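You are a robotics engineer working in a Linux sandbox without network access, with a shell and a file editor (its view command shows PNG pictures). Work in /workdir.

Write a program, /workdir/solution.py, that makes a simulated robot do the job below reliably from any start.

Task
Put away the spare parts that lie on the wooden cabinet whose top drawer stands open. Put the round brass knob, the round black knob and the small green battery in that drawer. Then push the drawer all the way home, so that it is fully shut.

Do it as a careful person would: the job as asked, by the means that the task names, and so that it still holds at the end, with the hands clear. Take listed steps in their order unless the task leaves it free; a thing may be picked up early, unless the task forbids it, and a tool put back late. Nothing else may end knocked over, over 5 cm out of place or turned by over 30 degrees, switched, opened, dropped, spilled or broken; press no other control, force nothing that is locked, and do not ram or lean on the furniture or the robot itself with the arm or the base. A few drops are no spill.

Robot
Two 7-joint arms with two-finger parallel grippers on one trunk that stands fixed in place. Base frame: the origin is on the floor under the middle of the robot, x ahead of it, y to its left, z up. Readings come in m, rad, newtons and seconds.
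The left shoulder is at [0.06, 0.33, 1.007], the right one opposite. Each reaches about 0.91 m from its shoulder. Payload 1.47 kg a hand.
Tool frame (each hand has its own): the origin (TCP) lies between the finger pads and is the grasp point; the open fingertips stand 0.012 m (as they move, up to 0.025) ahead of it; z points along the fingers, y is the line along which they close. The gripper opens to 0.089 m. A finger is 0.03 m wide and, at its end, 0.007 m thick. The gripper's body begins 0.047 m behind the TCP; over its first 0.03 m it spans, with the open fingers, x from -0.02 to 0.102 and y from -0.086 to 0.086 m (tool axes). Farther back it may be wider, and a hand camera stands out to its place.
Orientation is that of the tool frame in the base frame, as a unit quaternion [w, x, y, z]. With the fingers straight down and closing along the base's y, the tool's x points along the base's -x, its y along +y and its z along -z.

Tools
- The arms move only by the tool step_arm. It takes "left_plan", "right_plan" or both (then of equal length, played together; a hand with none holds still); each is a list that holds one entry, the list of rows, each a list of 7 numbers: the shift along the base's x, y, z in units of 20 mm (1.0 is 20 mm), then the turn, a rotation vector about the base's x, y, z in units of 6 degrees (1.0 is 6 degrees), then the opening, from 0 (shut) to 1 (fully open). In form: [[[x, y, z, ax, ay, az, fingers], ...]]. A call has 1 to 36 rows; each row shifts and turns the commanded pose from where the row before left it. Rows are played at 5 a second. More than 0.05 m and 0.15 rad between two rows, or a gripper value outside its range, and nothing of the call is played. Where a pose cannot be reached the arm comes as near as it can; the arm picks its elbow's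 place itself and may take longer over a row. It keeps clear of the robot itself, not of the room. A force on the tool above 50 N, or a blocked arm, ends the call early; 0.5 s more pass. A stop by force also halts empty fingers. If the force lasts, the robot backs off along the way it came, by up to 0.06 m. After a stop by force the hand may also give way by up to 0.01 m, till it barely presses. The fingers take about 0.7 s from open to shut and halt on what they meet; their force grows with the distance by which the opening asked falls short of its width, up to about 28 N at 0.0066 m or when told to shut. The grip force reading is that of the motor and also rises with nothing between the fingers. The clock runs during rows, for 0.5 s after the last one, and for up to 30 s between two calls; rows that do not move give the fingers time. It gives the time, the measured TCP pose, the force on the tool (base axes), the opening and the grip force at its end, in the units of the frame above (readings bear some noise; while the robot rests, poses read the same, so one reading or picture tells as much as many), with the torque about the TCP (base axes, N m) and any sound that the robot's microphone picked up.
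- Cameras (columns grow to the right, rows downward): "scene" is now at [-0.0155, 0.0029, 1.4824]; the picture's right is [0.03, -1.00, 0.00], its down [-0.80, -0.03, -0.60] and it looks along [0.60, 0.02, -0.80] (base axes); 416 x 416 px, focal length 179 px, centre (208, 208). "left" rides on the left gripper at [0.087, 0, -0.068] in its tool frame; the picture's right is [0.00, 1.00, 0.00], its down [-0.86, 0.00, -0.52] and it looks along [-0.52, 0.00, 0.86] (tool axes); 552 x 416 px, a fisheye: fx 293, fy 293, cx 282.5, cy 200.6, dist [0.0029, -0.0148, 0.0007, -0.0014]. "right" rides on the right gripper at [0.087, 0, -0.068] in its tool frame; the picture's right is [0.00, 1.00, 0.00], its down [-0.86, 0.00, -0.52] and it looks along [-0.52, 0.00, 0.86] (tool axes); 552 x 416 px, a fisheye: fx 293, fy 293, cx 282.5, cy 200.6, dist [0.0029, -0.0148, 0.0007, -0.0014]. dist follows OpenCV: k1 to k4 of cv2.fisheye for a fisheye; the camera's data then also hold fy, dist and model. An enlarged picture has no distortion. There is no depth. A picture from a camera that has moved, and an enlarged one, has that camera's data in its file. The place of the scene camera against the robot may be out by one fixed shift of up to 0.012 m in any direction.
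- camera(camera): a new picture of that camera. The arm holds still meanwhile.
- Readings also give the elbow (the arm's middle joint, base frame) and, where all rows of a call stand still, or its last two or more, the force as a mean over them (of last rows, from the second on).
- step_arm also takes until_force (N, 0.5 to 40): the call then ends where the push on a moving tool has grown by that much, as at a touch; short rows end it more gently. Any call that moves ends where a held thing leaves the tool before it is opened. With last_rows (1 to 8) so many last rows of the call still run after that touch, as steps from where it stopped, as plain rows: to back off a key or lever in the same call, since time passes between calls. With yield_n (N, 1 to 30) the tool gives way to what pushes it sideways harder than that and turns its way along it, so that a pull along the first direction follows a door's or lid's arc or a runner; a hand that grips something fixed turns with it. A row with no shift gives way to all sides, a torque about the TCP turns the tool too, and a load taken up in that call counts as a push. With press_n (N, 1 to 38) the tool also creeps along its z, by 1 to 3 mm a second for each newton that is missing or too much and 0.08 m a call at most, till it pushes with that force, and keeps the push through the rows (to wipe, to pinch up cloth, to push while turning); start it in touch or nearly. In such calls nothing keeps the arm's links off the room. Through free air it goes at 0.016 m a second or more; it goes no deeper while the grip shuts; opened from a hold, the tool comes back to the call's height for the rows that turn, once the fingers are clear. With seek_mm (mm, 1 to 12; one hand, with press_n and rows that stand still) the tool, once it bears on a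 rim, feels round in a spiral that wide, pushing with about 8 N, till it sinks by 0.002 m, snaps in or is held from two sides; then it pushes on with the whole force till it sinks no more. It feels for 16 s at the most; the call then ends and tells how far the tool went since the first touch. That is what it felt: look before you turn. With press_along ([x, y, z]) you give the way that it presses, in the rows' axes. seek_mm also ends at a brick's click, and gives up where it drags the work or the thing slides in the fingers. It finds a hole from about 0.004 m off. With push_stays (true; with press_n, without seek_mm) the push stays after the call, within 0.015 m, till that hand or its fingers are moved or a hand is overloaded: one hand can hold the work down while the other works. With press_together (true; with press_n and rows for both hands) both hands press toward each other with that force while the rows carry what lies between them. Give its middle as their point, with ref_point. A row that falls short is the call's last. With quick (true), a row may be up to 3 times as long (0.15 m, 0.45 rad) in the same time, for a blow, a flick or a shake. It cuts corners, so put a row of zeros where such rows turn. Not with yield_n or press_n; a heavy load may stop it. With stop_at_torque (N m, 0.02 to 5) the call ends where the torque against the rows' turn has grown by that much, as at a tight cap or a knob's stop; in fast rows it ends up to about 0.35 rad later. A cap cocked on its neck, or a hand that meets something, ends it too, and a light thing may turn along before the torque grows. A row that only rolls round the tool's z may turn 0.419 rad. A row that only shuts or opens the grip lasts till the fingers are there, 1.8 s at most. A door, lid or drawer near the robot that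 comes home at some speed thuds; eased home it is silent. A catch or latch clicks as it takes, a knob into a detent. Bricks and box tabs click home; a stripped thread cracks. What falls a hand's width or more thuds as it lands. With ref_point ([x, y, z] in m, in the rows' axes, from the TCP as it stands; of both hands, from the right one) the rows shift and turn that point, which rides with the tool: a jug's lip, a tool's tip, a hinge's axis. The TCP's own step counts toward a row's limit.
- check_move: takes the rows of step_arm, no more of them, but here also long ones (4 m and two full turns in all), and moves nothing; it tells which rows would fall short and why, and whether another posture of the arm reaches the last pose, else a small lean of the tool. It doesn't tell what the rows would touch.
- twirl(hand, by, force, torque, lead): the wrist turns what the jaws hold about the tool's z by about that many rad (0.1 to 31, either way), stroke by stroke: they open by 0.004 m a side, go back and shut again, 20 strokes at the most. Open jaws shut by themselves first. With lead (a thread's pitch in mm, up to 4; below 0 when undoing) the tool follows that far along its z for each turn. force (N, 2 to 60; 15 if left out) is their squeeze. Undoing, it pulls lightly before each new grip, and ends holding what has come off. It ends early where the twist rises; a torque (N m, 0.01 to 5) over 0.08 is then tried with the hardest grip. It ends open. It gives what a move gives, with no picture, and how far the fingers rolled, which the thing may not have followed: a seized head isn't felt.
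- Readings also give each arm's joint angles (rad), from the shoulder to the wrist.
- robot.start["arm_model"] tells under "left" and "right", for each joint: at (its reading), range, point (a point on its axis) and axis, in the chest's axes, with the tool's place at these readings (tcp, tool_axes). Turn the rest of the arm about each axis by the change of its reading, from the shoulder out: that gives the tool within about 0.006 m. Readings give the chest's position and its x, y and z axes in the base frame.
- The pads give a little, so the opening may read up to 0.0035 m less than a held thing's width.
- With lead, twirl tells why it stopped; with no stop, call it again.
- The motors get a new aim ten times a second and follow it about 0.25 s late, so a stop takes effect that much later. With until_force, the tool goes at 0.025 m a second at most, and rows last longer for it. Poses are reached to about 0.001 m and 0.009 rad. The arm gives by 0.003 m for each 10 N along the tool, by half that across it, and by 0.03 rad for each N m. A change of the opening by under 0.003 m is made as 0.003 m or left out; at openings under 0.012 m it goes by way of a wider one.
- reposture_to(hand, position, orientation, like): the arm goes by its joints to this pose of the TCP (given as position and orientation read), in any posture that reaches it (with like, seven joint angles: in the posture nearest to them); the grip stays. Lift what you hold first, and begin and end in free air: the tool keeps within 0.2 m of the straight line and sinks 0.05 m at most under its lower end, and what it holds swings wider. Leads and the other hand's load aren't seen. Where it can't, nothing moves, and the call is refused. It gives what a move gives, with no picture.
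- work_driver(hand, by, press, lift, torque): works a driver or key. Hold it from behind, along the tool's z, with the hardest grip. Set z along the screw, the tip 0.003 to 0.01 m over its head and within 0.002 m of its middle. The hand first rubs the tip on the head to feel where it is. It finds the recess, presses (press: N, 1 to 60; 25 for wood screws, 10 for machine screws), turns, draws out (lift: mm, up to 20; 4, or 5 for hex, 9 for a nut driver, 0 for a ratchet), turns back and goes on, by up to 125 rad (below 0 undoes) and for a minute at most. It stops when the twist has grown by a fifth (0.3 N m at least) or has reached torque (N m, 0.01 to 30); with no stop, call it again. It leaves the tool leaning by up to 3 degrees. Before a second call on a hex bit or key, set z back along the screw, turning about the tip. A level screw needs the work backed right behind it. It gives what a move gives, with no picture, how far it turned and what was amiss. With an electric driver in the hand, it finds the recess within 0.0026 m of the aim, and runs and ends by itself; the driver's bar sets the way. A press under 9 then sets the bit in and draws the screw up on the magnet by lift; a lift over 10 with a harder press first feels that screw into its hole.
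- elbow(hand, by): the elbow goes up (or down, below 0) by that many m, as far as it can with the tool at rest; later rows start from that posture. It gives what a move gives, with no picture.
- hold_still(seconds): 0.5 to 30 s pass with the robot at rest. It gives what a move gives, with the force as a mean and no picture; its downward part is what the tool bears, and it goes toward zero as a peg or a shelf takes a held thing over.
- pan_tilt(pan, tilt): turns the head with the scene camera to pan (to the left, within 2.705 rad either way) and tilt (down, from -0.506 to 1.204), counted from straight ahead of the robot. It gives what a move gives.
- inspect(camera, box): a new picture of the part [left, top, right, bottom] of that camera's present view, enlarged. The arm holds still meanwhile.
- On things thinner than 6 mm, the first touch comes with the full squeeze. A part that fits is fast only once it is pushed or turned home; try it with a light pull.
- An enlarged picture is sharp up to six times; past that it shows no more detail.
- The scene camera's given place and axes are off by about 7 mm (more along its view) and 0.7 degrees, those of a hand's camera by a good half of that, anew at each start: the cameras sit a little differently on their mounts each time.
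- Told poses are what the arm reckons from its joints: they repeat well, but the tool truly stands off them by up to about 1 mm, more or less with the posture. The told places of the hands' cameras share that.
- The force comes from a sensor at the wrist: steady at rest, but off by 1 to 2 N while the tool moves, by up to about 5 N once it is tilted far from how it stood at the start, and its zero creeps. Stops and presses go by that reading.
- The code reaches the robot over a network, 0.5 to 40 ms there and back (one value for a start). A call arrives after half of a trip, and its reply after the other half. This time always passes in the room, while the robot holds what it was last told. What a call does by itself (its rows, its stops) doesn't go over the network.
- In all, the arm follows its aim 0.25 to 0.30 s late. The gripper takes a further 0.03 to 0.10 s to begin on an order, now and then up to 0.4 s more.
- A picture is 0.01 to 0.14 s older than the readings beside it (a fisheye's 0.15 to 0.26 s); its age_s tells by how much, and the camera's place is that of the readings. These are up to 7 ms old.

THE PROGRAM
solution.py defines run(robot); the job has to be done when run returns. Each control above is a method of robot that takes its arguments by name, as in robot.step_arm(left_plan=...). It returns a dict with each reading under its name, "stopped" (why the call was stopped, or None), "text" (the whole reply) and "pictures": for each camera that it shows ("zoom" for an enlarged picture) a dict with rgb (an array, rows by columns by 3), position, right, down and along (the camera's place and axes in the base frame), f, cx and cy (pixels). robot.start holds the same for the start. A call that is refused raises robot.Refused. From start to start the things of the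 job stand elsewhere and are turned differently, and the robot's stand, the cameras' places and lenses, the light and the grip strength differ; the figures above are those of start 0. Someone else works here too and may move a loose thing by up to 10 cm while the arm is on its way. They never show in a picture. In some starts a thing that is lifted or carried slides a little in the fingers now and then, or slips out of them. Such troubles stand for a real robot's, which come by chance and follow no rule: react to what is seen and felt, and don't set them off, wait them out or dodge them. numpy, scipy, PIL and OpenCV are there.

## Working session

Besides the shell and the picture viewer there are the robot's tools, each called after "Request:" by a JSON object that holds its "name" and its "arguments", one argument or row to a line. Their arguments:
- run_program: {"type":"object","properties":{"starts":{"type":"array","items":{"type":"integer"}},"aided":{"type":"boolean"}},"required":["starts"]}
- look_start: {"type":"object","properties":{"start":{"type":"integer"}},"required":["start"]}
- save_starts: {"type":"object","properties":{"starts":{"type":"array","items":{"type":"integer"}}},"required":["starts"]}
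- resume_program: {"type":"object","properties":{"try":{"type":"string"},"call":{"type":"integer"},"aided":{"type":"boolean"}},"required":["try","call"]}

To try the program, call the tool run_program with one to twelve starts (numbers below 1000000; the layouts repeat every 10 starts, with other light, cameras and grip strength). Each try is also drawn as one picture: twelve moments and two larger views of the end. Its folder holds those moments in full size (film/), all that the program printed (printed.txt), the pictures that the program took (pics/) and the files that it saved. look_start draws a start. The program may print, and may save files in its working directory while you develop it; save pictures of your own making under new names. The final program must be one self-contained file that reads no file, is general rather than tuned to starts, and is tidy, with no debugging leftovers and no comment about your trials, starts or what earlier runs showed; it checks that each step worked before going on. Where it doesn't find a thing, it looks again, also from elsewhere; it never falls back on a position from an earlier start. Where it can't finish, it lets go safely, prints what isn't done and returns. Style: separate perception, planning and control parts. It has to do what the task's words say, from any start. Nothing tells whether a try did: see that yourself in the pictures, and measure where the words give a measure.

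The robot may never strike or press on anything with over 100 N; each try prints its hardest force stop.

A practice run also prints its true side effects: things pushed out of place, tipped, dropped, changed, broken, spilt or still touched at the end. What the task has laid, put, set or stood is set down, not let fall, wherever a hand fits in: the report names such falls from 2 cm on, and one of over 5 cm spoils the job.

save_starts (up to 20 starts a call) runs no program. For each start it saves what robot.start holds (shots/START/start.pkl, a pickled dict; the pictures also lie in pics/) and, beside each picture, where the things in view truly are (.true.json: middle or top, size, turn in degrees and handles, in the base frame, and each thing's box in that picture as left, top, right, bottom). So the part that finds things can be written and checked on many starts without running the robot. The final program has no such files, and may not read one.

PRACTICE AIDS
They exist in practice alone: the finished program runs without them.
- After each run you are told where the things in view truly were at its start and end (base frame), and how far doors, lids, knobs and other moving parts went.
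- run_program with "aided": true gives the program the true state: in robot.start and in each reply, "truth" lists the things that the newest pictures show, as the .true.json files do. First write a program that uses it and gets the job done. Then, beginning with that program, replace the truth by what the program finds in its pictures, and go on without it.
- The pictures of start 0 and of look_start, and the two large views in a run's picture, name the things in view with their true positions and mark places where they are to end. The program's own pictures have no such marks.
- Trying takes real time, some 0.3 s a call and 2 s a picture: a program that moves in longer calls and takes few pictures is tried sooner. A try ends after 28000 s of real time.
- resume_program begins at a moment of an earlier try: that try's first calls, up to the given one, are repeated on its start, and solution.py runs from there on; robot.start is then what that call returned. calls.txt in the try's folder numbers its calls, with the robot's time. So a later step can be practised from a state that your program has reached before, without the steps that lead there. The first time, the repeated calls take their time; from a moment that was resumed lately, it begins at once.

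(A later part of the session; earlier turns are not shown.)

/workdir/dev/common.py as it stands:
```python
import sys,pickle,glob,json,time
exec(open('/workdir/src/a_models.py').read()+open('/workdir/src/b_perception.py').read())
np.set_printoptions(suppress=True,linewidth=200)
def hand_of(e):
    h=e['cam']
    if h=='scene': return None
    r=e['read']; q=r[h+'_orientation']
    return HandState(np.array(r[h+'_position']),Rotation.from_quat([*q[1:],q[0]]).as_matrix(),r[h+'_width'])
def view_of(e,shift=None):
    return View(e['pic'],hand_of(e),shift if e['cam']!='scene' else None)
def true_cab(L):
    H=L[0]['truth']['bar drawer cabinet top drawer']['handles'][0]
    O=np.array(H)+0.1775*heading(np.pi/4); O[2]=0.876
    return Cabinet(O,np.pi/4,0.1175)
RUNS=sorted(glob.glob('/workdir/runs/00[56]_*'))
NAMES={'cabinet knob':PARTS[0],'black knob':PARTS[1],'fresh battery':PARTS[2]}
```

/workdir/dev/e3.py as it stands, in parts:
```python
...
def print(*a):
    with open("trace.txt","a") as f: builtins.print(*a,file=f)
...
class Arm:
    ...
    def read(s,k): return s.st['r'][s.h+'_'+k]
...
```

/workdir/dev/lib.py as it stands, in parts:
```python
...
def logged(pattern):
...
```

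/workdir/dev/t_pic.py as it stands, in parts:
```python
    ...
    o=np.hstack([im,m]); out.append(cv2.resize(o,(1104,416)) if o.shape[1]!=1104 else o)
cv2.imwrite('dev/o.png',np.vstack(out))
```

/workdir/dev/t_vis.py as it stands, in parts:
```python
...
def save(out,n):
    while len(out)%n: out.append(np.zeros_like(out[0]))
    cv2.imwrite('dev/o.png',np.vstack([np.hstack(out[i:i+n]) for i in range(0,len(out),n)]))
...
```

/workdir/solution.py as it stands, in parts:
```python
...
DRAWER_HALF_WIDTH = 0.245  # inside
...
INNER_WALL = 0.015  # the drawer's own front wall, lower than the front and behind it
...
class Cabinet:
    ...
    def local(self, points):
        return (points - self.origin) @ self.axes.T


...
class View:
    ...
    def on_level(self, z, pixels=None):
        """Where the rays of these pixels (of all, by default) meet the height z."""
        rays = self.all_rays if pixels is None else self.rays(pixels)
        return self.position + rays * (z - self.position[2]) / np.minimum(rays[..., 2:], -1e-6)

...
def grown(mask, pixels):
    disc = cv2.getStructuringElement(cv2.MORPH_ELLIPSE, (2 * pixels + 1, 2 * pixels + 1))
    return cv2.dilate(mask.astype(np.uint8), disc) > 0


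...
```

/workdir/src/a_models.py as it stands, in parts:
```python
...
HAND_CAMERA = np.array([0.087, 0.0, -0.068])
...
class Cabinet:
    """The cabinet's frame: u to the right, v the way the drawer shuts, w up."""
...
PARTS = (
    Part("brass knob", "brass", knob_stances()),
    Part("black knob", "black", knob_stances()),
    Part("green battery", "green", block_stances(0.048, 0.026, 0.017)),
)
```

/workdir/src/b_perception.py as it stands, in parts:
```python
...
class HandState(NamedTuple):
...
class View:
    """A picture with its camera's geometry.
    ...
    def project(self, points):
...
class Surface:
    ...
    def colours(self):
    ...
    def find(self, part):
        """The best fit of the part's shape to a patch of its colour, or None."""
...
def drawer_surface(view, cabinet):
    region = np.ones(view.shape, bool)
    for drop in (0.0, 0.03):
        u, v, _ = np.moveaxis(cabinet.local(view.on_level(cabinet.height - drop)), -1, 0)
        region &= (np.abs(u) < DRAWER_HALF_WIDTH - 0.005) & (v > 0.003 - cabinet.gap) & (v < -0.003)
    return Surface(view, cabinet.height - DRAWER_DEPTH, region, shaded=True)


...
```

```bash
cd /workdir; cat src/e_job.py; cat dev/lib.py dev/t_all.py; cat runs/013_start2151/calls.txt | sed -n 78,112p | cut -c1-200
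```

```text
# =============================================================================
# The job
# =============================================================================

HEAD_POSES = ((0.0, 0.8), (0.35, 0.8), (-0.35, 0.8), (0.0, 0.6))
HANDLE_AIMS = (0.0, 0.006, -0.006)
HANDLE_OPENING = 0.03
DRAWER_FORCE = 36.0  # the most that a drawer or its catch should need
TRIES_PER_PART = 10


class Job:
    def __init__(self, robot):
        self.rig = Rig(robot)
        self.cabinet = None
        self.cabinet_from_head = None  # as the head's camera sees it, with that camera's errors
        self.places = {}  # where parts were last seen on the top
        self.stored = {}  # where parts were seen in the drawer
        self.tries = Counter()
        self.failed_grasps = {part: [] for part in PARTS}
        self.calibrated = set()
        self.shut = False

    def run(self):
        self.persist(self.locate_cabinet, HEAD_POSES)
        self.persist(self.widen_drawer, HANDLE_AIMS)
        for _ in range(2):  # the second round checks that nothing is left on the top
            self.survey()
            self.put_parts_away()
        require(not self.places, "a part still lies on the top")
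        self.persist(self.shut_drawer, HANDLE_AIMS)

    def undone(self):
        lines = [f"the {part.name} hasn't been seen in the drawer" for part in PARTS if part not in self.stored]
        return lines if self.shut else [*lines, "the drawer isn't known to be shut"]

    # ---- Recovering ---------------------------------------------------------

    def persist(self, step, variants):
        """Try the step with one variant after another, till it works."""
        for variant in variants[:-1]:
            try:
                return step(variant)
            except Setback as setback:
                self.recover("cabinet", setback)
        return step(variants[-1])

    def recover(self, subject, setback):
        print(f"Setback with the {subject}: {setback}.")
        self.withdraw()
        if isinstance(setback, Blocked):
            self.rig.active.rest()

    def withdraw(self):
        """Set down what the hand holds on whatever is under it, and lift the hand clear."""
        arm = self.rig.active
        if self.cabinet is None:
            return
        if arm.holding:
            arm.feel(arm.pose.at_height(self.cabinet.height - DRAWER_DEPTH))
            arm.release()
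        for force in (6.0, 15.0):
            if arm.pose.position[2] < self.cabinet.height + CLEAR_HEIGHT - 0.01:
                arm.feel(arm.pose.at_height(self.cabinet.height + CLEAR_HEIGHT), force, speed=0.025)

    def use(self, side):
        """Take that arm; the first time, show its camera the fingertips against bare wood."""
        arm = self.rig.take(side)
        if side not in self.calibrated:
            self.calibrated.add(side)
            for spot in search_spots(self.cabinet)[:3]:
                if not arm.mount_shifts:
                    arm.look_from(look_down_pose(side, self.cabinet, spot))
        return arm

    # ---- The cabinet --------------------------------------------------------

    def locate_cabinet(self, head_pose):
        self.rig.rest_arms()
        self.rig.turn_head(*head_pose)
        rough = spot_cabinet(self.rig.head_view())
        require(rough is not None, "no open drawer is in sight")
        self.cabinet = self.cabinet_from_head = rough
        arm = self.use(nearer_side(rough.handle))
        views = [arm.look_from(drawer_look_pose(rough, v)) for v in (0.02, -rough.gap - 0.03)]
        self.refine_cabinet(views, rough.height)
        self.refine_cabinet(views, self.feel_height(arm, top_surface(views[0], self.cabinet).clutter()))

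    def refine_cabinet(self, views, height):
        guess = replace(self.cabinet, origin=self.cabinet.point(0, 0, height - self.cabinet.height))
        cabinet = measure_cabinet(*views, guess)
        require(cabinet is not None, "the drawer's edges and handle don't show")
        self.cabinet = cabinet

    def feel_height(self, arm, clutter):
        """Touch the top; a height other than the expected one has to be felt twice."""
        heights = [self.cabinet.height]
        for pose in touch_poses(arm.side, self.cabinet, clutter)[:3]:
            arm.travel(pose, opening=0.0)
            touched = arm.feel(pose.at_height(self.cabinet.height - 0.03), force=3.0, speed=0.015)
            height = arm.pose.position[2] - fingertip_reach(0.0)
            arm.travel(pose)
            if touched and any(abs(height - other) < 0.004 for other in heights):
                return height
            heights.append(height)
        raise Setback("the cabinet's top wasn't felt")

    def take_handle(self, arm, aim_off):
        """Grip the handle's bar from above; gives the pose in which the hand has it."""
        grip = handle_pose(arm.side, self.cabinet)
        aim = grip.shifted(aim_off * self.cabinet.inward)
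        arm.travel(aim.at_height(self.cabinet.height + 0.045), HANDLE_OPENING)
        require(not arm.feel(aim), "the fingers met something on the way to the handle")
        arm.grip(0.0)
        require(arm.holding, "the fingers missed the handle")
        return grip

    def leave_handle(self, arm):
        arm.grip(HANDLE_OPENING)
        bar_v = self.cabinet.local(arm.pose.position)[1]
        self.cabinet = replace(self.cabinet, gap=-bar_v - self.cabinet.handle_offset)
        self.withdraw()

    def widen_drawer(self, aim_off):
        """Pull the drawer out till the hand fits in to set things down."""
        arm, pull = self.use(nearer_side(self.cabinet.handle)), extra_pull(self.cabinet)
        if pull > 0.004:
            grip = self.take_handle(arm, aim_off)
            arm.feel(grip.shifted(-pull * self.cabinet.inward), DRAWER_FORCE)
            self.leave_handle(arm)
            self.measure_opening(arm)
        require(self.cabinet.gap > NEEDED_GAP, "the drawer doesn't open far enough for the hand")

    def measure_opening(self, arm):
        view = arm.look_from(drawer_look_pose(self.cabinet, -self.cabinet.gap - 0.015))
        gap = measure_gap(view, self.cabinet)
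        if gap is not None:
            self.cabinet = replace(self.cabinet, gap=gap)

    def take_stock(self, share=0.5):
        """Look into the drawer from that share of the way to its front, and note the parts in it."""
        arm = self.rig.active
        spot = self.cabinet.point(0, -share * self.cabinet.gap)
        view = arm.look_from(look_down_pose(arm.side, self.cabinet, spot, height=0.24))
        surface = drawer_surface(view, self.cabinet)
        for part in PARTS:
            sighting = None if part in self.places else surface.find(part)
            if sighting is not None:
                self.stored[part] = sighting.position

    def shut_drawer(self, aim_off):
        """Push the drawer home by its handle, holding on so that it can't snap in and jolt the parts."""
        arm, inward = self.use(nearer_side(self.cabinet.handle)), self.cabinet.inward
        self.measure_opening(arm)
        home = self.take_handle(arm, aim_off).shifted(self.cabinet.gap * inward)
        for short_of_home, speed in ((0.03, 0.025), (0.005, 0.006)):
            if self.cabinet.gap > short_of_home:
                arm.feel(home.shifted(-short_of_home * inward), DRAWER_FORCE, speed)
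        for force in (DRAWER_FORCE / 2, DRAWER_FORCE):
            arm.feel(home.shifted(0.012 * inward), force, speed=0.006)
            if self.rig.heard("click"):
                break
        self.leave_handle(arm)
        view = arm.look_from(drawer_look_pose(self.cabinet, -0.003, height=0.21))
        require(self.cabinet.gap < 0.008 and measure_slit(view, self.cabinet) < 0.0052, "the drawer stays ajar")
        self.shut = True

    # ---- The parts ----------------------------------------------------------

    def survey(self):
        """Look over the top from the head, and note the parts that lie there."""
        self.rig.rest_arms()
        box = box_round_top(self.rig.head_view(), self.cabinet_from_head)
        surface = top_surface(self.rig.enlarged_head_view(box), self.cabinet_from_head)
        for part in PARTS:
            sighting = surface.find(part)
            if sighting is not None:
                self.places[part] = sighting.position
                self.stored.pop(part, None)

    def put_parts_away(self):
        """Store the parts nearest to the drawer first; one that gives trouble waits its turn."""

        def rank(part):
            depth = self.cabinet.local(self.places[part])[1] if part in self.places else 0.0
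            return self.tries[part] // 3, depth

        self.tries.clear()
        while waiting := [p for p in PARTS if p not in self.stored and self.tries[p] < TRIES_PER_PART]:
            part = min(waiting, key=rank)
            self.tries[part] += 1
            try:
                found = self.find_on_top(part)
                if found is not None:
                    self.pick_up(part, *found)
                    self.stow(part)
            except Setback as setback:
                self.recover(part.name, setback)

    def find_on_top(self, part):
        """The part's sighting and the clutter round it, or None if it turns out to be in the drawer."""
        if part in self.places and (found := self.look_for(part, self.places.pop(part))):
            return found
        for share in (0.5, 0.9):
            self.take_stock(share)
            if part in self.stored:
                return None
        self.survey()
        spots = [self.places.pop(part)] if part in self.places else []
        for spot in spots + search_spots(self.cabinet):
            if found := self.look_for(part, spot):
                return found
        self.tries[part] += TRIES_PER_PART // 2
        raise Setback("it is nowhere to be seen")

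    def look_for(self, part, spot):
        """Look down on the spot, and again from above the part if that lies off to a side."""
        for _ in range(3):
            arm = self.use(nearer_side(spot))
            surface = top_surface(arm.look_from(look_down_pose(arm.side, self.cabinet, spot)), self.cabinet)
            sighting = surface.find(part)
            if sighting is None:
                return None
            off_centre = np.linalg.norm((sighting.position - spot)[:2]) > 0.06
            spot = self.places[part] = sighting.position
            if not off_centre:
                break
        return sighting, surface.clutter(without=sighting)

    def choose_grasp(self, part, sighting, clutter):
        grasps = plan_grasps(sighting, clutter, self.cabinet, self.rig.active.side, self.failed_grasps[part])
        require(grasps, "it lies out of reach")
        if grasps[0].side != self.rig.active.side:
            self.withdraw()
        arm = self.use(grasps[0].side)
        for grasp in [grasp for grasp in grasps if grasp.side == arm.side][:10]:
            if arm.can_follow(grasp.hover, grasp.pose, grasp.lifted):
                return grasp
            self.failed_grasps[part].append(grasp)
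        raise Blocked("the arm can't take up a grasp on it")

    def hover_over(self, part, sighting, clutter):
        """Bring the open hand over the part, till two looks in a row agree on how it lies."""
        for _ in range(5):
            grasp = self.choose_grasp(part, sighting, clutter)
            arm = self.rig.active
            arm.travel(grasp.hover, grasp.opening)
            seen = top_surface(arm.look(), self.cabinet).find(part)
            require(seen is not None, "it has gone from under the hand")
            self.places[part] = seen.position
            if has_stayed(sighting, seen):
                return corrected(grasp, sighting, seen), seen
            require(distance(sighting, seen) < 0.025, "it has moved")
            sighting = seen
        raise Setback("it doesn't lie still")

    def pick_up(self, part, sighting, clutter):
        grasp, sighting = self.hover_over(part, sighting, clutter)
        arm, failed = self.rig.active, self.failed_grasps[part]
        arm.feel(grasp.pose)
        if distance(arm.pose, grasp.pose) > 0.004:
            failed.append(grasp)
            raise Setback("the fingers met something on the way down")
        require(top_surface(arm.look(), self.cabinet).still_shows(part, sighting), "it has moved")
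        arm.grip(0.0)
        askew = arm.state.opening > grasp.width + 0.003 and len(failed) < 2
        if askew or not arm.holding:
            failed.append(grasp)
            arm.grip(grasp.opening)
            raise Setback("the fingers didn't get a good hold")

    def stow(self, part):
        """Carry the held part to the drawer and set it down on the floor."""
        arm, origin = self.rig.active, self.rig.active.pose
        lifted = origin.shifted(LIFT * UP)
        routes = plan_routes(arm.side, self.cabinet, lifted, list(self.stored.values()))
        hang = origin.position[2] - self.cabinet.height
        try:
            arm.carry(lifted)
            landed = any(self.lower_along(route, aim, hang) for route, aim in zip(routes, (0.0, -0.005, 0.005)))
            if not landed:
                arm.carry(lifted)
                arm.carry(origin, LIGHT_TOUCH)
        except Setback:
            del self.places[part]
            if self.cabinet.local(arm.pose.position)[1] > 0:
                self.places[part] = arm.pose.position
            raise
        arm.release()
        require(landed, "the hand didn't get down to the drawer's floor")
        del self.places[part]
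        arm.feel(arm.pose.shifted(0.035 * UP), speed=0.025)
        arm.asked_opening = 0.04
        self.withdraw()
        self.take_stock()

    def lower_along(self, route, aim_off, hang):
        """Whether the part, `hang` below the TCP, has come to rest on the floor; if not, it is back over the top."""
        arm = self.rig.active
        brink, above, entry, floor = (pose.shifted(aim_off * self.cabinet.inward) for pose in route)
        for pose in (brink, above, entry):
            arm.carry(pose)
        # An early touch is the hand brushing the drawer, or a part that has slid down in the fingers.
        for force, slack in ((LIGHT_TOUCH, 0.008), (FIRM_TOUCH, 0.025)):
            arm.carry(floor, force)
            if distance(arm.pose, floor) < hang + slack:
                return True
        for pose in (above, brink):
            arm.carry(pose)
        return False


def run(robot):
    job = Job(robot)
    for step in (job.run, job.withdraw, job.rig.rest_arms):
        try:
            step()
        except (Setback, robot.Refused) as trouble:
            print(f"Had to stop: {trouble}.")
    for line in job.undone():
        print(f"Not done: {line}.")
    if not job.undone():
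        print("The two knobs and the battery are in the drawer, and it is shut.")
exec(open('/workdir/dev/common.py').read())
def logged(pattern):
    for run in sorted(glob.glob('/workdir/runs/'+pattern+'_*')):
        try: L=pickle.load(open(run+'/log.pkl','rb'))
        except FileNotFoundError: continue
        sh={h:[] for h in ('left','right')}
        for i,e in enumerate(L):
            if e['cam']=='scene': yield run.split('/')[-1],i,e,view_of(e),L; continue
            if e['read'][e['cam']+'_width']>0.05:
                s=mount_shift_from_fingertips(view_of(e))
                if s is not None: sh[e['cam']].append(s)
            yield run.split('/')[-1],i,e,view_of(e,np.median(sh[e['cam']],axis=0) if sh[e['cam']] else None),L
exec(open('/workdir/dev/lib.py').read())
# every picture of the top: compare all three finds with the truth
from collections import defaultdict
stats=defaultdict(list)
for run,i,e,v,L in logged(sys.argv[1]):
    k=e['tag'].split(' ')[0]
    if k=='survey':
        if v.shape==(416,416) and v.focal[0]<250: continue
        S=top_surface(v,spot_cabinet(view_of([x for x in L if x['cam']=='scene'][0])) if not hasattr(L,'c') else None)
    elif k in('look_for','hover_over'): S=top_surface(v,Cabinet(**e['cab']))
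    elif k=='take_stock': S=drawer_surface(v,Cabinet(**e['cab']))
    else: continue
    for name,part in NAMES.items():
        tr=e['truth'].get(name); f=S.find(part)
        there=tr is not None and (tr['centre'][2]>0.8)==(k!='take_stock')
        asked=k in('survey','take_stock') or part.name in e['tag']
        if f is None:
            if there and asked: print('MISS ',run,i,k,name,tr['centre'])
            continue
        d=np.linalg.norm((f.position-tr['centre'])[:2]) if tr else 9
        if not there or d>0.04: print('FALSE',run,i,k,name,f.position.round(3),f'q{f.quality:.2f}',tr and tr['centre'],'asked' if asked else ''); continue
        if asked:
            stats[k,name].append((d,f.quality))
            st=part.stances.index(f.stance); true_st=0 if name=='fresh battery' or abs(tr['centre'][2]-(0.892 if k!='take_stock' else 0.748))<0.0012 else 2
            if st!=true_st and k in('look_for','hover_over'): print('STANCE',run,i,k,name,st,tr['centre'],f'q{f.quality:.2f}')
for k,v in sorted(stats.items()):
    v=np.array(v); print(k,len(v),'err med/max',(1000*np.median(v[:,0])).round(1),(1000*v[:,0].max()).round(1),'q min/med',v[:,1].min().round(2),np.median(v[:,1]).round(2))
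78 131.6 s step_arm
79 132.6 s hold_still
80 132.7 s camera
81 134.5 s step_arm
82 135.5 s hold_still
83 135.6 s camera
84 138.0 s step_arm
85 139.0 s hold_still
86 139.1 s camera
87 141.7 s step_arm
88 142.7 s hold_still
89 142.7 s camera
90 146.2 s step_arm
91 147.4 s reposture_to
92 153.3 s step_arm
93 154.3 s hold_still
94 154.4 s camera
95 156.0 s step_arm
96 157.0 s hold_still
97 157.1 s camera
98 157.3 s check_move
99 159.2 s step_arm
100 160.3 s hold_still
101 160.3 s camera
102 164.6 s step_arm
103 165.7 s hold_still
104 165.7 s camera
105 167.5 s step_arm
106 168.8 s step_arm
107 170.6 s step_arm
108 172.7 s step_arm
109 174.1 s step_arm
110 179.2 s step_arm
111 180.5 s step_arm
112 182.8 s step_arm
```

```bash
cd /workdir; cat dev/common.py; cat runs/013_start2151/pics/084_right.json; echo; cat runs/013_start2151/calls.txt | sed -n 1,78p | tr '\n' ';' | cut -c1-3000; ls runs/013_start2151
```

```text
import sys,pickle,glob,json,time
exec(open('/workdir/src/a_models.py').read()+open('/workdir/src/b_perception.py').read())
np.set_printoptions(suppress=True,linewidth=200)
def hand_of(e):
    h=e['cam']
    if h=='scene': return None
    r=e['read']; q=r[h+'_orientation']
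    return HandState(np.array(r[h+'_position']),Rotation.from_quat([*q[1:],q[0]]).as_matrix(),r[h+'_width'])
def view_of(e,shift=None):
    return View(e['pic'],hand_of(e),shift if e['cam']!='scene' else None)
def true_cab(L):
    H=L[0]['truth']['bar drawer cabinet top drawer']['handles'][0]
    O=np.array(H)+0.1775*heading(np.pi/4); O[2]=0.876
    return Cabinet(O,np.pi/4,0.1175)
RUNS=sorted(glob.glob('/workdir/runs/00[56]_*'))
NAMES={'cabinet knob':PARTS[0],'black knob':PARTS[1],'fresh battery':PARTS[2]}
{"position": [0.4694, -0.0503, 1.1166], "right": [0.563, -0.8265, -0.0016], "down": [-0.8263, -0.5629, 0.0229], "along": [-0.0198, -0.0115, -0.9997], "f": 293.0, "cx": 282.5, "cy": 200.6, "fy": 293.0, "dist": [0.0029, -0.0148, 0.0007, -0.0014], "model": "fisheye", "age_s": 0.178}
1 3.7 s reposture_to;2 7.2 s reposture_to;3 8.3 s pan_tilt;4 9.4 s hold_still;5 9.4 s camera;6 16.9 s step_arm;7 17.9 s hold_still;8 17.9 s camera;9 20.1 s step_arm;10 21.1 s hold_still;11 21.2 s camera;12 23.0 s step_arm;13 24.0 s hold_still;14 24.1 s camera;15 26.7 s step_arm;16 31.4 s step_arm;17 32.4 s step_arm;18 35.5 s step_arm;19 39.3 s step_arm;20 40.5 s step_arm;21 44.1 s step_arm;22 45.5 s step_arm;23 50.0 s step_arm;24 53.2 s step_arm;25 54.3 s hold_still;26 54.3 s camera;27 56.1 s step_arm;28 58.6 s reposture_to;29 58.6 s camera;30 58.6 s inspect;31 62.7 s step_arm;32 63.8 s hold_still;33 63.8 s camera;34 65.6 s step_arm;35 66.6 s hold_still;36 66.7 s camera;37 66.8 s check_move;38 68.4 s step_arm;39 69.5 s hold_still;40 69.5 s camera;41 71.3 s step_arm;42 72.3 s hold_still;43 72.4 s camera;44 74.5 s step_arm;45 76.1 s reposture_to;46 81.5 s step_arm;47 82.5 s hold_still;48 82.5 s camera;49 82.7 s check_move;50 86.1 s step_arm;51 87.1 s hold_still;52 87.2 s camera;53 90.5 s step_arm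;54 91.5 s hold_still;55 91.5 s camera;56 92.8 s step_arm;57 93.9 s step_arm;58 94.9 s step_arm;59 96.9 s step_arm;60 98.3 s step_arm;61 105.2 s step_arm;62 106.1 s step_arm;63 108.3 s step_arm;64 115.5 s step_arm;65 117.9 s step_arm;66 118.9 s hold_still;67 118.9 s camera;68 119.8 s step_arm;69 120.8 s hold_still;70 120.9 s camera;71 122.1 s step_arm;72 123.2 s hold_still;73 123.2 s camera;74 124.9 s step_arm;75 127.3 s reposture_to;76 127.3 s camera;77 127.4 s inspect;78 131.6 s step_arm;
calls.txt
film
film.png
pics
printed.txt
solution.py
```

```bash
cd /workdir; cat > dev/t_2151.py <<'E'
exec(open('/workdir/dev/common.py').read())
from PIL import Image
cab=Cabinet(np.array([0.531,0.014,0.876]),np.pi/4,0.18)
tiles=[]
for n in ('084_right','087_right','091_right','149_right','198_right'):
    p=json.load(open(f'runs/013_start2151/pics/{n}.json')); p['rgb']=np.array(Image.open(f'runs/013_start2151/pics/{n}.png').convert('RGB'))
    r,d,a=(np.array(p[k]) for k in('right','down','along'))
    # tool axes from the camera's
    C=np.array([[0,1,0],[-0.857,0,-0.515],[-0.515,0,0.857]])
    A=np.array([r,d,a]).T@C
    hand=HandState(np.array(p['position'])-A@HAND_CAMERA,A,0.0888)
    v=View(p,hand); S=drawer_surface(v,cab)
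    light,red,blue=np.moveaxis(v.tones-S.reference,-1,0); w=3*(red-blue)
    m=cv2.GaussianBlur(w+0.6*light,(0,0),2.0)
    mask=S.colours['black']
    print(n,S.reference.round(2),'min',m[S.region].min().round(2),'area',mask.sum(),S.find(PARTS[1]))
    im=p['rgb'].copy(); g=np.clip((im/255.)**0.55*255,0,255).astype(np.uint8)
    cs,_=cv2.findContours(mask.astype(np.uint8),cv2.RETR_LIST,cv2.CHAIN_APPROX_NONE); cv2.drawContours(g,cs,-1,(255,0,0),1)
    cs,_=cv2.findContours(S.region.astype(np.uint8),cv2.RETR_LIST,cv2.CHAIN_APPROX_NONE); cv2.drawContours(g,cs,-1,(0,255,255),1)
    tiles.append(g)
Image.fromarray(np.vstack([np.hstack(tiles[:2]),np.hstack(tiles[2:4])])).save('dev/o.png')
E
python3 dev/t_2151.py 2>&1 | cut -c1-200 | grep -v '^ '
```

```text
084_right [ 4.14  0.26 -0.26] min -0.8 area 104 None
087_right [ 4.09  0.26 -0.27] min -0.91 area 107 None
091_right [ 4.25  0.26 -0.26] min -0.65 area 146 None
149_right [ 4.2   0.26 -0.26] min -0.78 area 132 None
198_right [ 4.68  0.19 -0.19] min -2.91 area 6895 None
```

View /workdir/dev/o.png

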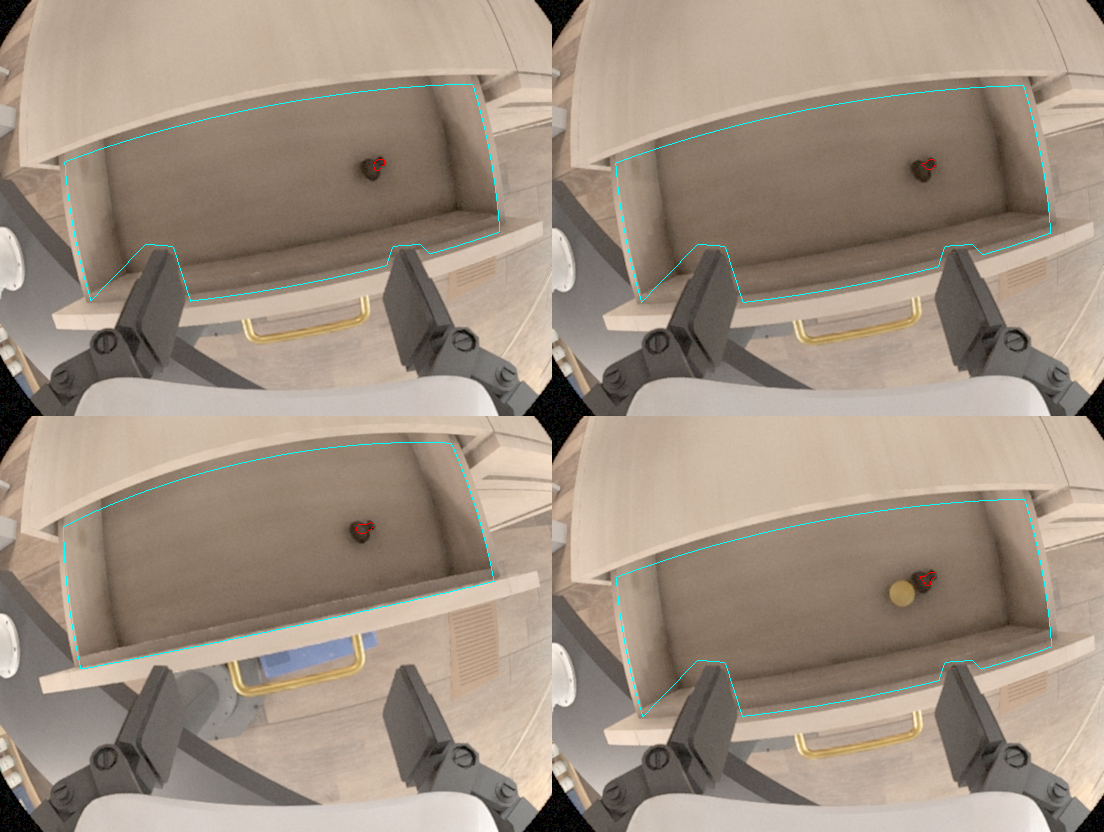

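```bash
cd /workdir; cat >> dev/t_2151.py <<'E'
n='084_right'
p=json.load(open(f'runs/013_start2151/pics/{n}.json')); p['rgb']=np.array(Image.open(f'runs/013_start2151/pics/{n}.png').convert('RGB'))
v=View(p); t=v.tones-np.array([4.14,.26,-.26]); light=t[...,0]; w=3*(t[...,1]-t[...,2])
print((light[150:188:2,354:392:2]*10).round().astype(int)); print((w[150:188:2,354:392:2]*10).round().astype(int))
E
python3 dev/t_2151.py 2>&1 | tail -38; cat dev/t_dk.py; ls runs | cut -c1-3 | sort | uniq -c; ls runs/012_start24
```

```text
[[  0   0   0   0   0   0   0   0   0   0   0  -1  -1  -1  -1   0   0   0   0]
 [  0   0   0   0  -1  -1  -1  -1  -1  -1  -1  -1  -1  -1  -1  -1  -1  -1   0]
 [  0   0   0  -1  -1  -1  -1  -2  -2  -2  -3  -2  -2  -2  -2  -1  -1  -1  -1]
 [ -1  -1  -1  -2  -2  -2  -2  -2  -3  -4  -4  -4  -6  -7  -4  -2  -1  -1  -1]
 [ -1  -2  -2  -2  -2  -3  -5  -6  -6  -5  -5  -7 -13 -16  -9  -4  -2  -1  -1]
 [ -1  -2  -3  -3  -5  -9 -12 -13 -11 -10  -9 -12 -15 -13 -12  -7  -3  -2  -2]
 [ -2  -3  -5  -7 -12 -16 -13 -12 -11 -11 -12 -14 -15 -13 -12 -10  -4  -2  -2]
 [ -3  -5  -7 -10 -14 -16 -13 -13 -11 -11 -11 -11 -13 -15 -14 -10  -4  -3  -2]
 [ -4  -6  -8 -12 -16 -16 -14 -12 -11 -11 -10 -10 -11 -10  -8  -6  -4  -3  -2]
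 [ -4  -6  -7 -11 -15 -16 -15 -12 -11 -11 -10 -10 -10  -7  -5  -4  -3  -3  -2]
 [ -4  -6  -8 -10 -14 -15 -15 -12 -11 -10 -10 -11 -12  -7  -4  -4  -3  -3  -2]
 [ -4  -5  -7  -9 -12 -15 -15 -12 -11 -11 -11 -13 -14  -7  -4  -4  -3  -2  -2]
 [ -4  -5  -6  -8  -9 -13 -15 -13 -13 -12 -12 -13 -13  -7  -3  -3  -2  -2  -2]
 [ -3  -5  -6  -7  -7  -9 -14 -15 -15 -14 -14 -14 -10  -5  -3  -3  -2  -3  -2]
 [ -3  -4  -5  -6  -6  -6  -8 -12 -16 -15 -16 -13  -6  -4  -3  -2  -2  -3  -2]
 [ -2  -3  -3  -4  -4  -5  -5  -6  -8 -11 -10  -6  -3  -3  -2  -2  -2  -2  -2]
 [ -2  -2  -3  -3  -3  -4  -4  -4  -4  -4  -4  -4  -3  -3  -3  -3  -2  -2  -2]
 [ -1  -2  -2  -2  -3  -3  -3  -3  -3  -3  -3  -3  -3  -3  -3  -2  -2  -2  -2]
 [ -1  -1  -1  -2  -2  -2  -2  -3  -3  -3  -3  -3  -3  -2  -2  -2  -2  -2  -2]]
[[ 0  0  1  0  0  0  0  0  0 -1 -1  1  1  0  1  0  0  1  1]
 [ 1 -1  0  0  1  1  1  1  1  0 -1  1  0  0  0  0  1  0  1]
 [ 0  0  0  1  1  0  0  0  1  0  1  1  0  0  1  2  1  1  2]
 [ 0  0  0  1  1  0 -1  0  1  1  1  0  0  3  2  1  1  1  1]
 [ 0  1  0  0 -1  0  1  2  1  0  0  0  7 10  3 -1  1  1  1]
 [ 0  1  1 -1  0  4  7  6  6  3  3  4  4 -3 -3 -2 -1  0  1]
 [ 1  1  1  0  8 14  4  5  3  3  2  3  1 -4 -4 -1 -1  0  1]
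 [ 2  3  1  3  8  8  6  8  5  4  1 -1 -2  3  5  2  0  0  0]
 [ 1  2  3  5 11  9  6  6  4  4  0 -2 -2  1  1  1  0  1  1]
 [ 2  2  2  7 10 10  9  5  4  5  1 -2  0  0  0  1  1  1  1]
 [ 1  1  2  4  9  6 13  6  5  4  3  1  3  1 -1  0  1  0  1]
 [ 1  0  1  4  7 10 12  6  4  5  4  5  8  1  0  2  1  0  1]
 [ 2  1  1  3  2  6  7  7  8  5  2  5  6  1  0  1  1  0  1]
 [ 2  2  1  1  1  4 10  9  3  4  3  9  6  0  0  0  0  2  3]
 [ 0  2  1  2  1  3  2  6  6  4  6  8  1  1  1  0  1  2  2]
 [ 1  2  1  1  1  2  0  0  2  5  4  0  0  1  1  1  2  1  1]
 [ 1  2  1  1  1  2  1  0  1  1  0  2  1  1  0  1  2  2  2]
 [ 0  1  1  0  1  1  1  1  1  1  1  1  1  1  0  0  1  1  1]
 [ 1  1  0  0  0  0  0  1  1  1  1  1  1  1  1  0  1  1  1]]
exec(open('/workdir/dev/lib.py').read())
for run,i,e,v,L in logged(sys.argv[1]):
    if not e['tag'].startswith('take_stock'): continue
    S=drawer_surface(v,Cabinet(**e['cab'])); tr=e['truth']
    light,red,blue=np.moveaxis(v.tones-S.reference,-1,0); w=3*(red-blue)
    yy,xx=np.indices(v.shape); rest=S.region.copy(); knob=None
    for n in NAMES:
        if n in tr and tr[n]['centre'][2]<0.8:
            c=v.project(np.array(tr[n]['centre'])); d=np.hypot(xx-c[0],yy-c[1]); rest&=d>26
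            if n=='black knob': knob=d<9
    out=[]
    for a in (0,0.3,0.6,1.0):
        f=cv2.GaussianBlur(w+a*light,(0,0),2.0)
        out.append(f"a{a}: knob {np.percentile(f[knob],80) if knob is not None else np.nan:5.2f} rest {np.sort(f[rest])[40]:5.2f}")
    print(run[4:],i,'ref',np.exp(S.reference[0]).round(),(3*(S.reference[1]-S.reference[2])).round(2),' | '.join(out))
      1 002
      1 003
      1 004
      2 005
      8 006
      2 007
      1 008
     10 009
      1 010
      1 011
     12 012
     12 013
calls.txt
film
film.png
log.pkl
pics
printed.txt
solution.py
trace.txt
```

```bash
cd /workdir; cat > dev/t_dk2.py <<'E'
exec(open('/workdir/dev/lib.py').read())
for run,i,e,v,L in logged(sys.argv[1]):
    if not e['tag'].startswith('take_stock'): continue
    S=drawer_surface(v,Cabinet(**e['cab'])); tr=e['truth']
    light,red,blue=np.moveaxis(v.tones-S.reference,-1,0); w=3*(red-blue)
    yy,xx=np.indices(v.shape); rest=S.region.copy(); knob=None
    for n in NAMES:
        if n in tr and tr[n]['centre'][2]<0.8:
            c=v.project(np.array(tr[n]['centre'])); d=np.hypot(xx-c[0],yy-c[1]); rest&=d>26
            if n=='black knob': knob=d<9; ring=(d>15)&(d<20)
    if knob is None: continue
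    loc=light-cv2.blur(light,(61,61))
    out=[]
    for nm,f in (('light',light),('loc',loc),('w',cv2.GaussianBlur(w+0.6*light,(0,0),2.0))):
        out.append(f"{nm}: knob {np.percentile(f[knob],80):5.2f} ring {np.percentile(f[ring],20):5.2f} rest {np.sort(f[rest])[40]:5.2f} {np.sort(f[rest])[400]:5.2f}")
    f=S.find(PARTS[1])
    print(run[4:].ljust(8),str(i).ljust(3),' | '.join(out), f and round(float(f.quality),2))
E
python3 dev/t_dk2.py '0[01][279]'
```

```text
start0   19  light: knob -0.49 ring -0.24 rest -1.41 -0.97 | loc: knob -0.35 ring -0.13 rest -1.05 -0.69 | w: knob -0.58 ring -0.09 rest -0.63 -0.19 0.75
start0   23  light: knob -0.44 ring -0.26 rest -1.34 -0.92 | loc: knob -0.31 ring -0.16 rest -1.01 -0.69 | w: knob -0.54 ring -0.09 rest -0.36 -0.18 0.7
start3   13  light: knob -0.33 ring -0.24 rest -1.35 -0.89 | loc: knob -0.23 ring -0.11 rest -0.92 -0.60 | w: knob -0.51 ring -0.18 rest -0.31 -0.25 0.82
start3   17  light: knob -0.36 ring -0.22 rest -1.32 -0.86 | loc: knob -0.25 ring -0.10 rest -0.92 -0.60 | w: knob -0.55 ring -0.14 rest -0.41 -0.24 0.79
start3   21  light: knob -0.34 ring -0.20 rest -1.39 -0.87 | loc: knob -0.24 ring -0.10 rest -1.01 -0.63 | w: knob -0.62 ring -0.14 rest -0.43 -0.22 0.79
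start1   11  light: knob -0.39 ring -0.28 rest -1.22 -0.89 | loc: knob -0.28 ring -0.18 rest -0.86 -0.58 | w: knob -0.51 ring -0.13 rest -0.31 -0.27 0.75
start1   15  light: knob -0.31 ring -0.30 rest -1.25 -0.83 | loc: knob -0.20 ring -0.21 rest -0.87 -0.61 | w: knob -0.55 ring -0.13 rest -0.30 -0.28 0.81
start1   19  light: knob -0.36 ring -0.23 rest -1.21 -0.89 | loc: knob -0.27 ring -0.14 rest -0.84 -0.59 | w: knob -0.52 ring -0.11 rest -0.28 -0.25 0.72
start10  16  light: knob -0.49 ring -0.30 rest -1.41 -1.01 | loc: knob -0.34 ring -0.19 rest -1.03 -0.69 | w: knob -0.65 ring -0.13 rest -0.50 -0.20 0.8
start10  20  light: knob -0.46 ring -0.28 rest -1.34 -0.96 | loc: knob -0.33 ring -0.15 rest -0.98 -0.67 | w: knob -0.60 ring -0.12 rest -0.43 -0.20 0.77
start13  12  light: knob -0.88 ring -0.22 rest -1.19 -0.82 | loc: knob -0.79 ring -0.13 rest -0.89 -0.58 | w: knob -0.72 ring -0.24 rest -0.35 -0.33 0.92
start13  22  light: knob -0.83 ring -0.21 rest -1.21 -0.80 | loc: knob -0.76 ring -0.13 rest -0.91 -0.58 | w: knob -0.77 ring -0.22 rest -0.38 -0.33 0.91
start13  26  light: knob -0.85 ring -0.17 rest -1.19 -0.80 | loc: knob -0.80 ring -0.12 rest -0.88 -0.58 | w: knob -0.72 ring -0.20 rest -0.34 -0.31 0.92
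start2   26  light: knob -0.36 ring -0.21 rest -1.23 -0.82 | loc: knob -0.26 ring -0.10 rest -0.90 -0.58 | w: knob -0.63 ring -0.12 rest -0.32 -0.20 0.78
start4   17  light: knob -0.45 ring -0.23 rest -1.36 -0.89 | loc: knob -0.33 ring -0.11 rest -1.07 -0.69 | w: knob -0.58 ring -0.12 rest -0.41 -0.35 0.77
start4   21  light: knob -0.41 ring -0.21 rest -1.28 -0.86 | loc: knob -0.31 ring -0.11 rest -1.05 -0.68 | w: knob -0.63 ring -0.12 rest -0.41 -0.33 0.78
start5   14  light: knob -0.49 ring -0.29 rest -1.23 -0.83 | loc: knob -0.38 ring -0.15 rest -0.91 -0.62 | w: knob -0.54 ring -0.16 rest -0.26 -0.23 0.79
start5   20  light: knob -0.44 ring -0.24 rest -1.33 -0.84 | loc: knob -0.35 ring -0.11 rest -0.99 -0.62 | w: knob -0.48 ring -0.11 rest -0.29 -0.19 0.69
start6   16  light: knob -0.42 ring -0.20 rest -1.31 -0.98 | loc: knob -0.31 ring -0.08 rest -0.90 -0.67 | w: knob -0.49 ring -0.12 rest -0.28 -0.25 0.68
start6   20  light: knob -0.42 ring -0.20 rest -1.23 -0.93 | loc: knob -0.33 ring -0.11 rest -0.89 -0.65 | w: knob -0.46 ring -0.10 rest -0.26 -0.23 0.68
start7   15  light: knob -0.49 ring -0.18 rest -1.48 -1.01 | loc: knob -0.38 ring -0.09 rest -1.07 -0.71 | w: knob -0.60 ring -0.14 rest -0.56 -0.32 0.73
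start7   19  light: knob -0.52 ring -0.16 rest -1.41 -0.96 | loc: knob -0.42 ring -0.08 rest -1.05 -0.70 | w: knob -0.56 ring -0.12 rest -0.57 -0.32 0.67
start8   20  light: knob -0.52 ring -0.20 rest -1.37 -0.78 | loc: knob -0.46 ring -0.08 rest -1.03 -0.56 | w: knob -0.32 ring -0.09 rest -0.37 -0.25 0.63
start9   19  light: knob -0.60 ring -0.22 rest -1.26 -0.91 | loc: knob -0.47 ring -0.08 rest -0.93 -0.63 | w: knob -0.58 ring -0.15 rest -0.36 -0.33 0.78
start9   23  light: knob -0.53 ring -0.21 rest -1.28 -0.87 | loc: knob -0.41 ring -0.07 rest -0.95 -0.64 | w: knob -0.52 ring -0.15 rest -0.33 -0.30 0.76
start20  18  light: knob -0.55 ring -0.39 rest -1.53 -0.98 | loc: knob -0.33 ring -0.16 rest -1.16 -0.77 | w: knob -0.38 ring -0.02 rest -0.75 -0.55 0.68
start20  22  light: knob -0.51 ring -0.36 rest -1.44 -0.94 | loc: knob -0.31 ring -0.15 rest -1.07 -0.76 | w: knob -0.32 ring  0.01 rest -0.59 -0.52 0.64
start21  11  light: knob -0.64 ring -0.37 rest -1.30 -0.92 | loc: knob -0.40 ring -0.12 rest -0.96 -0.65 | w: knob -0.52 ring -0.15 rest -0.37 -0.33 0.74
start21  15  light: knob -0.47 ring -0.31 rest -1.11 -0.78 | loc: knob -0.29 ring -0.10 rest -0.84 -0.61 | w: knob -0.45 ring -0.17 rest -0.32 -0.29 0.77
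start21  19  light: knob -0.61 ring -0.38 rest -1.37 -0.86 | loc: knob -0.37 ring -0.14 rest -1.03 -0.62 | w: knob -0.46 ring -0.13 rest -0.36 -0.32 0.66
start22  19  light: knob -0.43 ring -0.22 rest -1.33 -0.93 | loc: knob -0.31 ring -0.10 rest -1.01 -0.69 | w: knob -0.55 ring -0.15 rest -0.49 -0.32 0.74
start23  12  light: knob -0.37 ring -0.25 rest -1.42 -0.84 | loc: knob -0.29 ring -0.13 rest -1.00 -0.58 | w: knob -0.40 ring -0.18 rest -0.39 -0.25 0.81
start23  18  light: knob -0.31 ring -0.23 rest -1.34 -0.82 | loc: knob -0.24 ring -0.13 rest -0.94 -0.58 | w: knob -0.42 ring -0.18 rest -0.32 -0.23 0.81
start23  22  light: knob -0.31 ring -0.22 rest -1.42 -0.80 | loc: knob -0.24 ring -0.13 rest -1.05 -0.58 | w: knob -0.43 ring -0.15 rest -0.28 -0.22 0.81
start24  16  light: knob -0.44 ring -0.19 rest -1.18 -0.86 | loc: knob -0.36 ring -0.08 rest -0.89 -0.61 | w: knob -0.47 ring -0.12 rest -0.34 -0.28 0.65
start24  20  light: knob -0.42 ring -0.20 rest -1.20 -0.80 | loc: knob -0.33 ring -0.09 rest -0.94 -0.58 | w: knob -0.49 ring -0.10 rest -0.32 -0.28 0.73
start25  12  light: knob -1.10 ring -0.40 rest -1.24 -0.81 | loc: knob -0.89 ring -0.18 rest -0.89 -0.61 | w: knob -0.55 ring -0.18 rest -0.34 -0.29 0.69
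start25  16  light: knob -1.12 ring -0.37 rest -1.27 -0.81 | loc: knob -0.94 ring -0.12 rest -0.91 -0.62 | w: knob -0.45 ring -0.16 rest -0.37 -0.28 0.62
start25  22  light: knob -1.02 ring -0.34 rest -1.06 -0.77 | loc: knob -0.87 ring -0.19 rest -0.74 -0.53 | w: knob -0.42 ring -0.13 rest -0.31 -0.26 0.58
start26  16  light: knob -0.45 ring -0.25 rest -1.55 -1.00 | loc: knob -0.30 ring -0.11 rest -1.19 -0.74 | w: knob -0.56 ring -0.15 rest -0.48 -0.41 0.76
start26  20  light: knob -0.42 ring -0.24 rest -1.34 -0.93 | loc: knob -0.28 ring -0.09 rest -1.10 -0.69 | w: knob -0.49 ring -0.13 rest -0.42 -0.39 0.75
start27  15  light: knob -0.27 ring -0.03 rest -1.29 -0.95 | loc: knob -0.31 ring -0.09 rest -0.88 -0.64 | w: knob -0.52 ring -0.10 rest -0.36 -0.30 0.71
start27  19  light: knob -0.20 ring  0.00 rest -1.33 -0.90 | loc: knob -0.25 ring -0.08 rest -0.95 -0.63 | w: knob -0.53 ring -0.10 rest -0.33 -0.29 0.72
start28  20  light: knob -0.47 ring -0.22 rest -1.23 -0.85 | loc: knob -0.39 ring -0.10 rest -0.90 -0.63 | w: knob -0.43 ring -0.10 rest -0.39 -0.34 0.77
start29  18  light: knob -0.69 ring -0.17 rest -1.24 -0.86 | loc: knob -0.61 ring -0.06 rest -0.93 -0.61 | w: knob -1.18 ring -0.19 rest -0.43 -0.26 0.92
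start29  22  light: knob -0.75 ring -0.14 rest -1.17 -0.83 | loc: knob -0.68 ring -0.04 rest -0.90 -0.61 | w: knob -1.16 ring -0.17 rest -0.33 -0.24 0.92
start36  15  light: knob -0.43 ring -0.27 rest -1.24 -0.87 | loc: knob -0.30 ring -0.12 rest -0.95 -0.63 | w: knob -0.39 ring -0.08 rest -0.39 -0.33 0.67
start36  19  light: knob -0.40 ring -0.26 rest -1.15 -0.83 | loc: knob -0.28 ring -0.11 rest -0.89 -0.63 | w: knob -0.36 ring -0.09 rest -0.35 -0.31 0.66
start37  18  light: knob -0.57 ring -0.28 rest -1.19 -0.88 | loc: knob -0.48 ring -0.13 rest -0.88 -0.59 | w: knob -0.51 ring -0.13 rest -0.33 -0.29 0.74
start37  22  light: knob -0.55 ring -0.25 rest -1.11 -0.85 | loc: knob -0.47 ring -0.13 rest -0.82 -0.59 | w: knob -0.48 ring -0.13 rest -0.30 -0.27 0.72
```

```bash
cd /workdir; cp solution.py dev/solution_013.py; cp -r src dev/src_013; cat > dev/t_dk3.py <<'E'
exec(open('/workdir/dev/lib.py').read())
rows=[]
for run,i,e,v,L in logged(sys.argv[1]):
    if not e['tag'].startswith('take_stock'): continue
    cab=Cabinet(**e['cab']); S=drawer_surface(v,cab); tr=e['truth']
    light,red,blue=np.moveaxis(v.tones-S.reference,-1,0)
    u,vv,_=np.moveaxis(cab.local(v.on_level(S.height)),-1,0)
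    yy,xx=np.indices(v.shape); out=[]
    for m in (0.02,0.03,0.04):
        rest=S.region&(np.abs(u)<DRAWER_HALF_WIDTH-m)&(vv>INNER_WALL-cab.gap+m)
        col=S.colours['green']|S.colours['brass']
        rest&=~grown(col,4)
        if 'black knob' in tr and tr['black knob']['centre'][2]<0.8:
            c=v.project(np.array(tr['black knob']['centre'])); rest&=np.hypot(xx-c[0],yy-c[1])>18
        out+= [np.sort(light[rest])[60], (light[rest]<-0.8).sum()]
    rows.append(out)
rows=np.array(rows); print(len(rows)); print(np.percentile(rows,[0,5,50,95,100],axis=0).round(2))
E
python3 dev/t_dk3.py '0[01][279]'
```

```text
74
[[-0.53  0.   -0.48  0.   -0.48  0.  ]
 [-0.48  0.   -0.46  0.   -0.46  0.  ]
 [-0.38  0.   -0.37  0.   -0.35  0.  ]
 [-0.29  0.   -0.24  0.   -0.24  0.  ]
 [-0.25  0.   -0.18  0.   -0.17  0.  ]]
```

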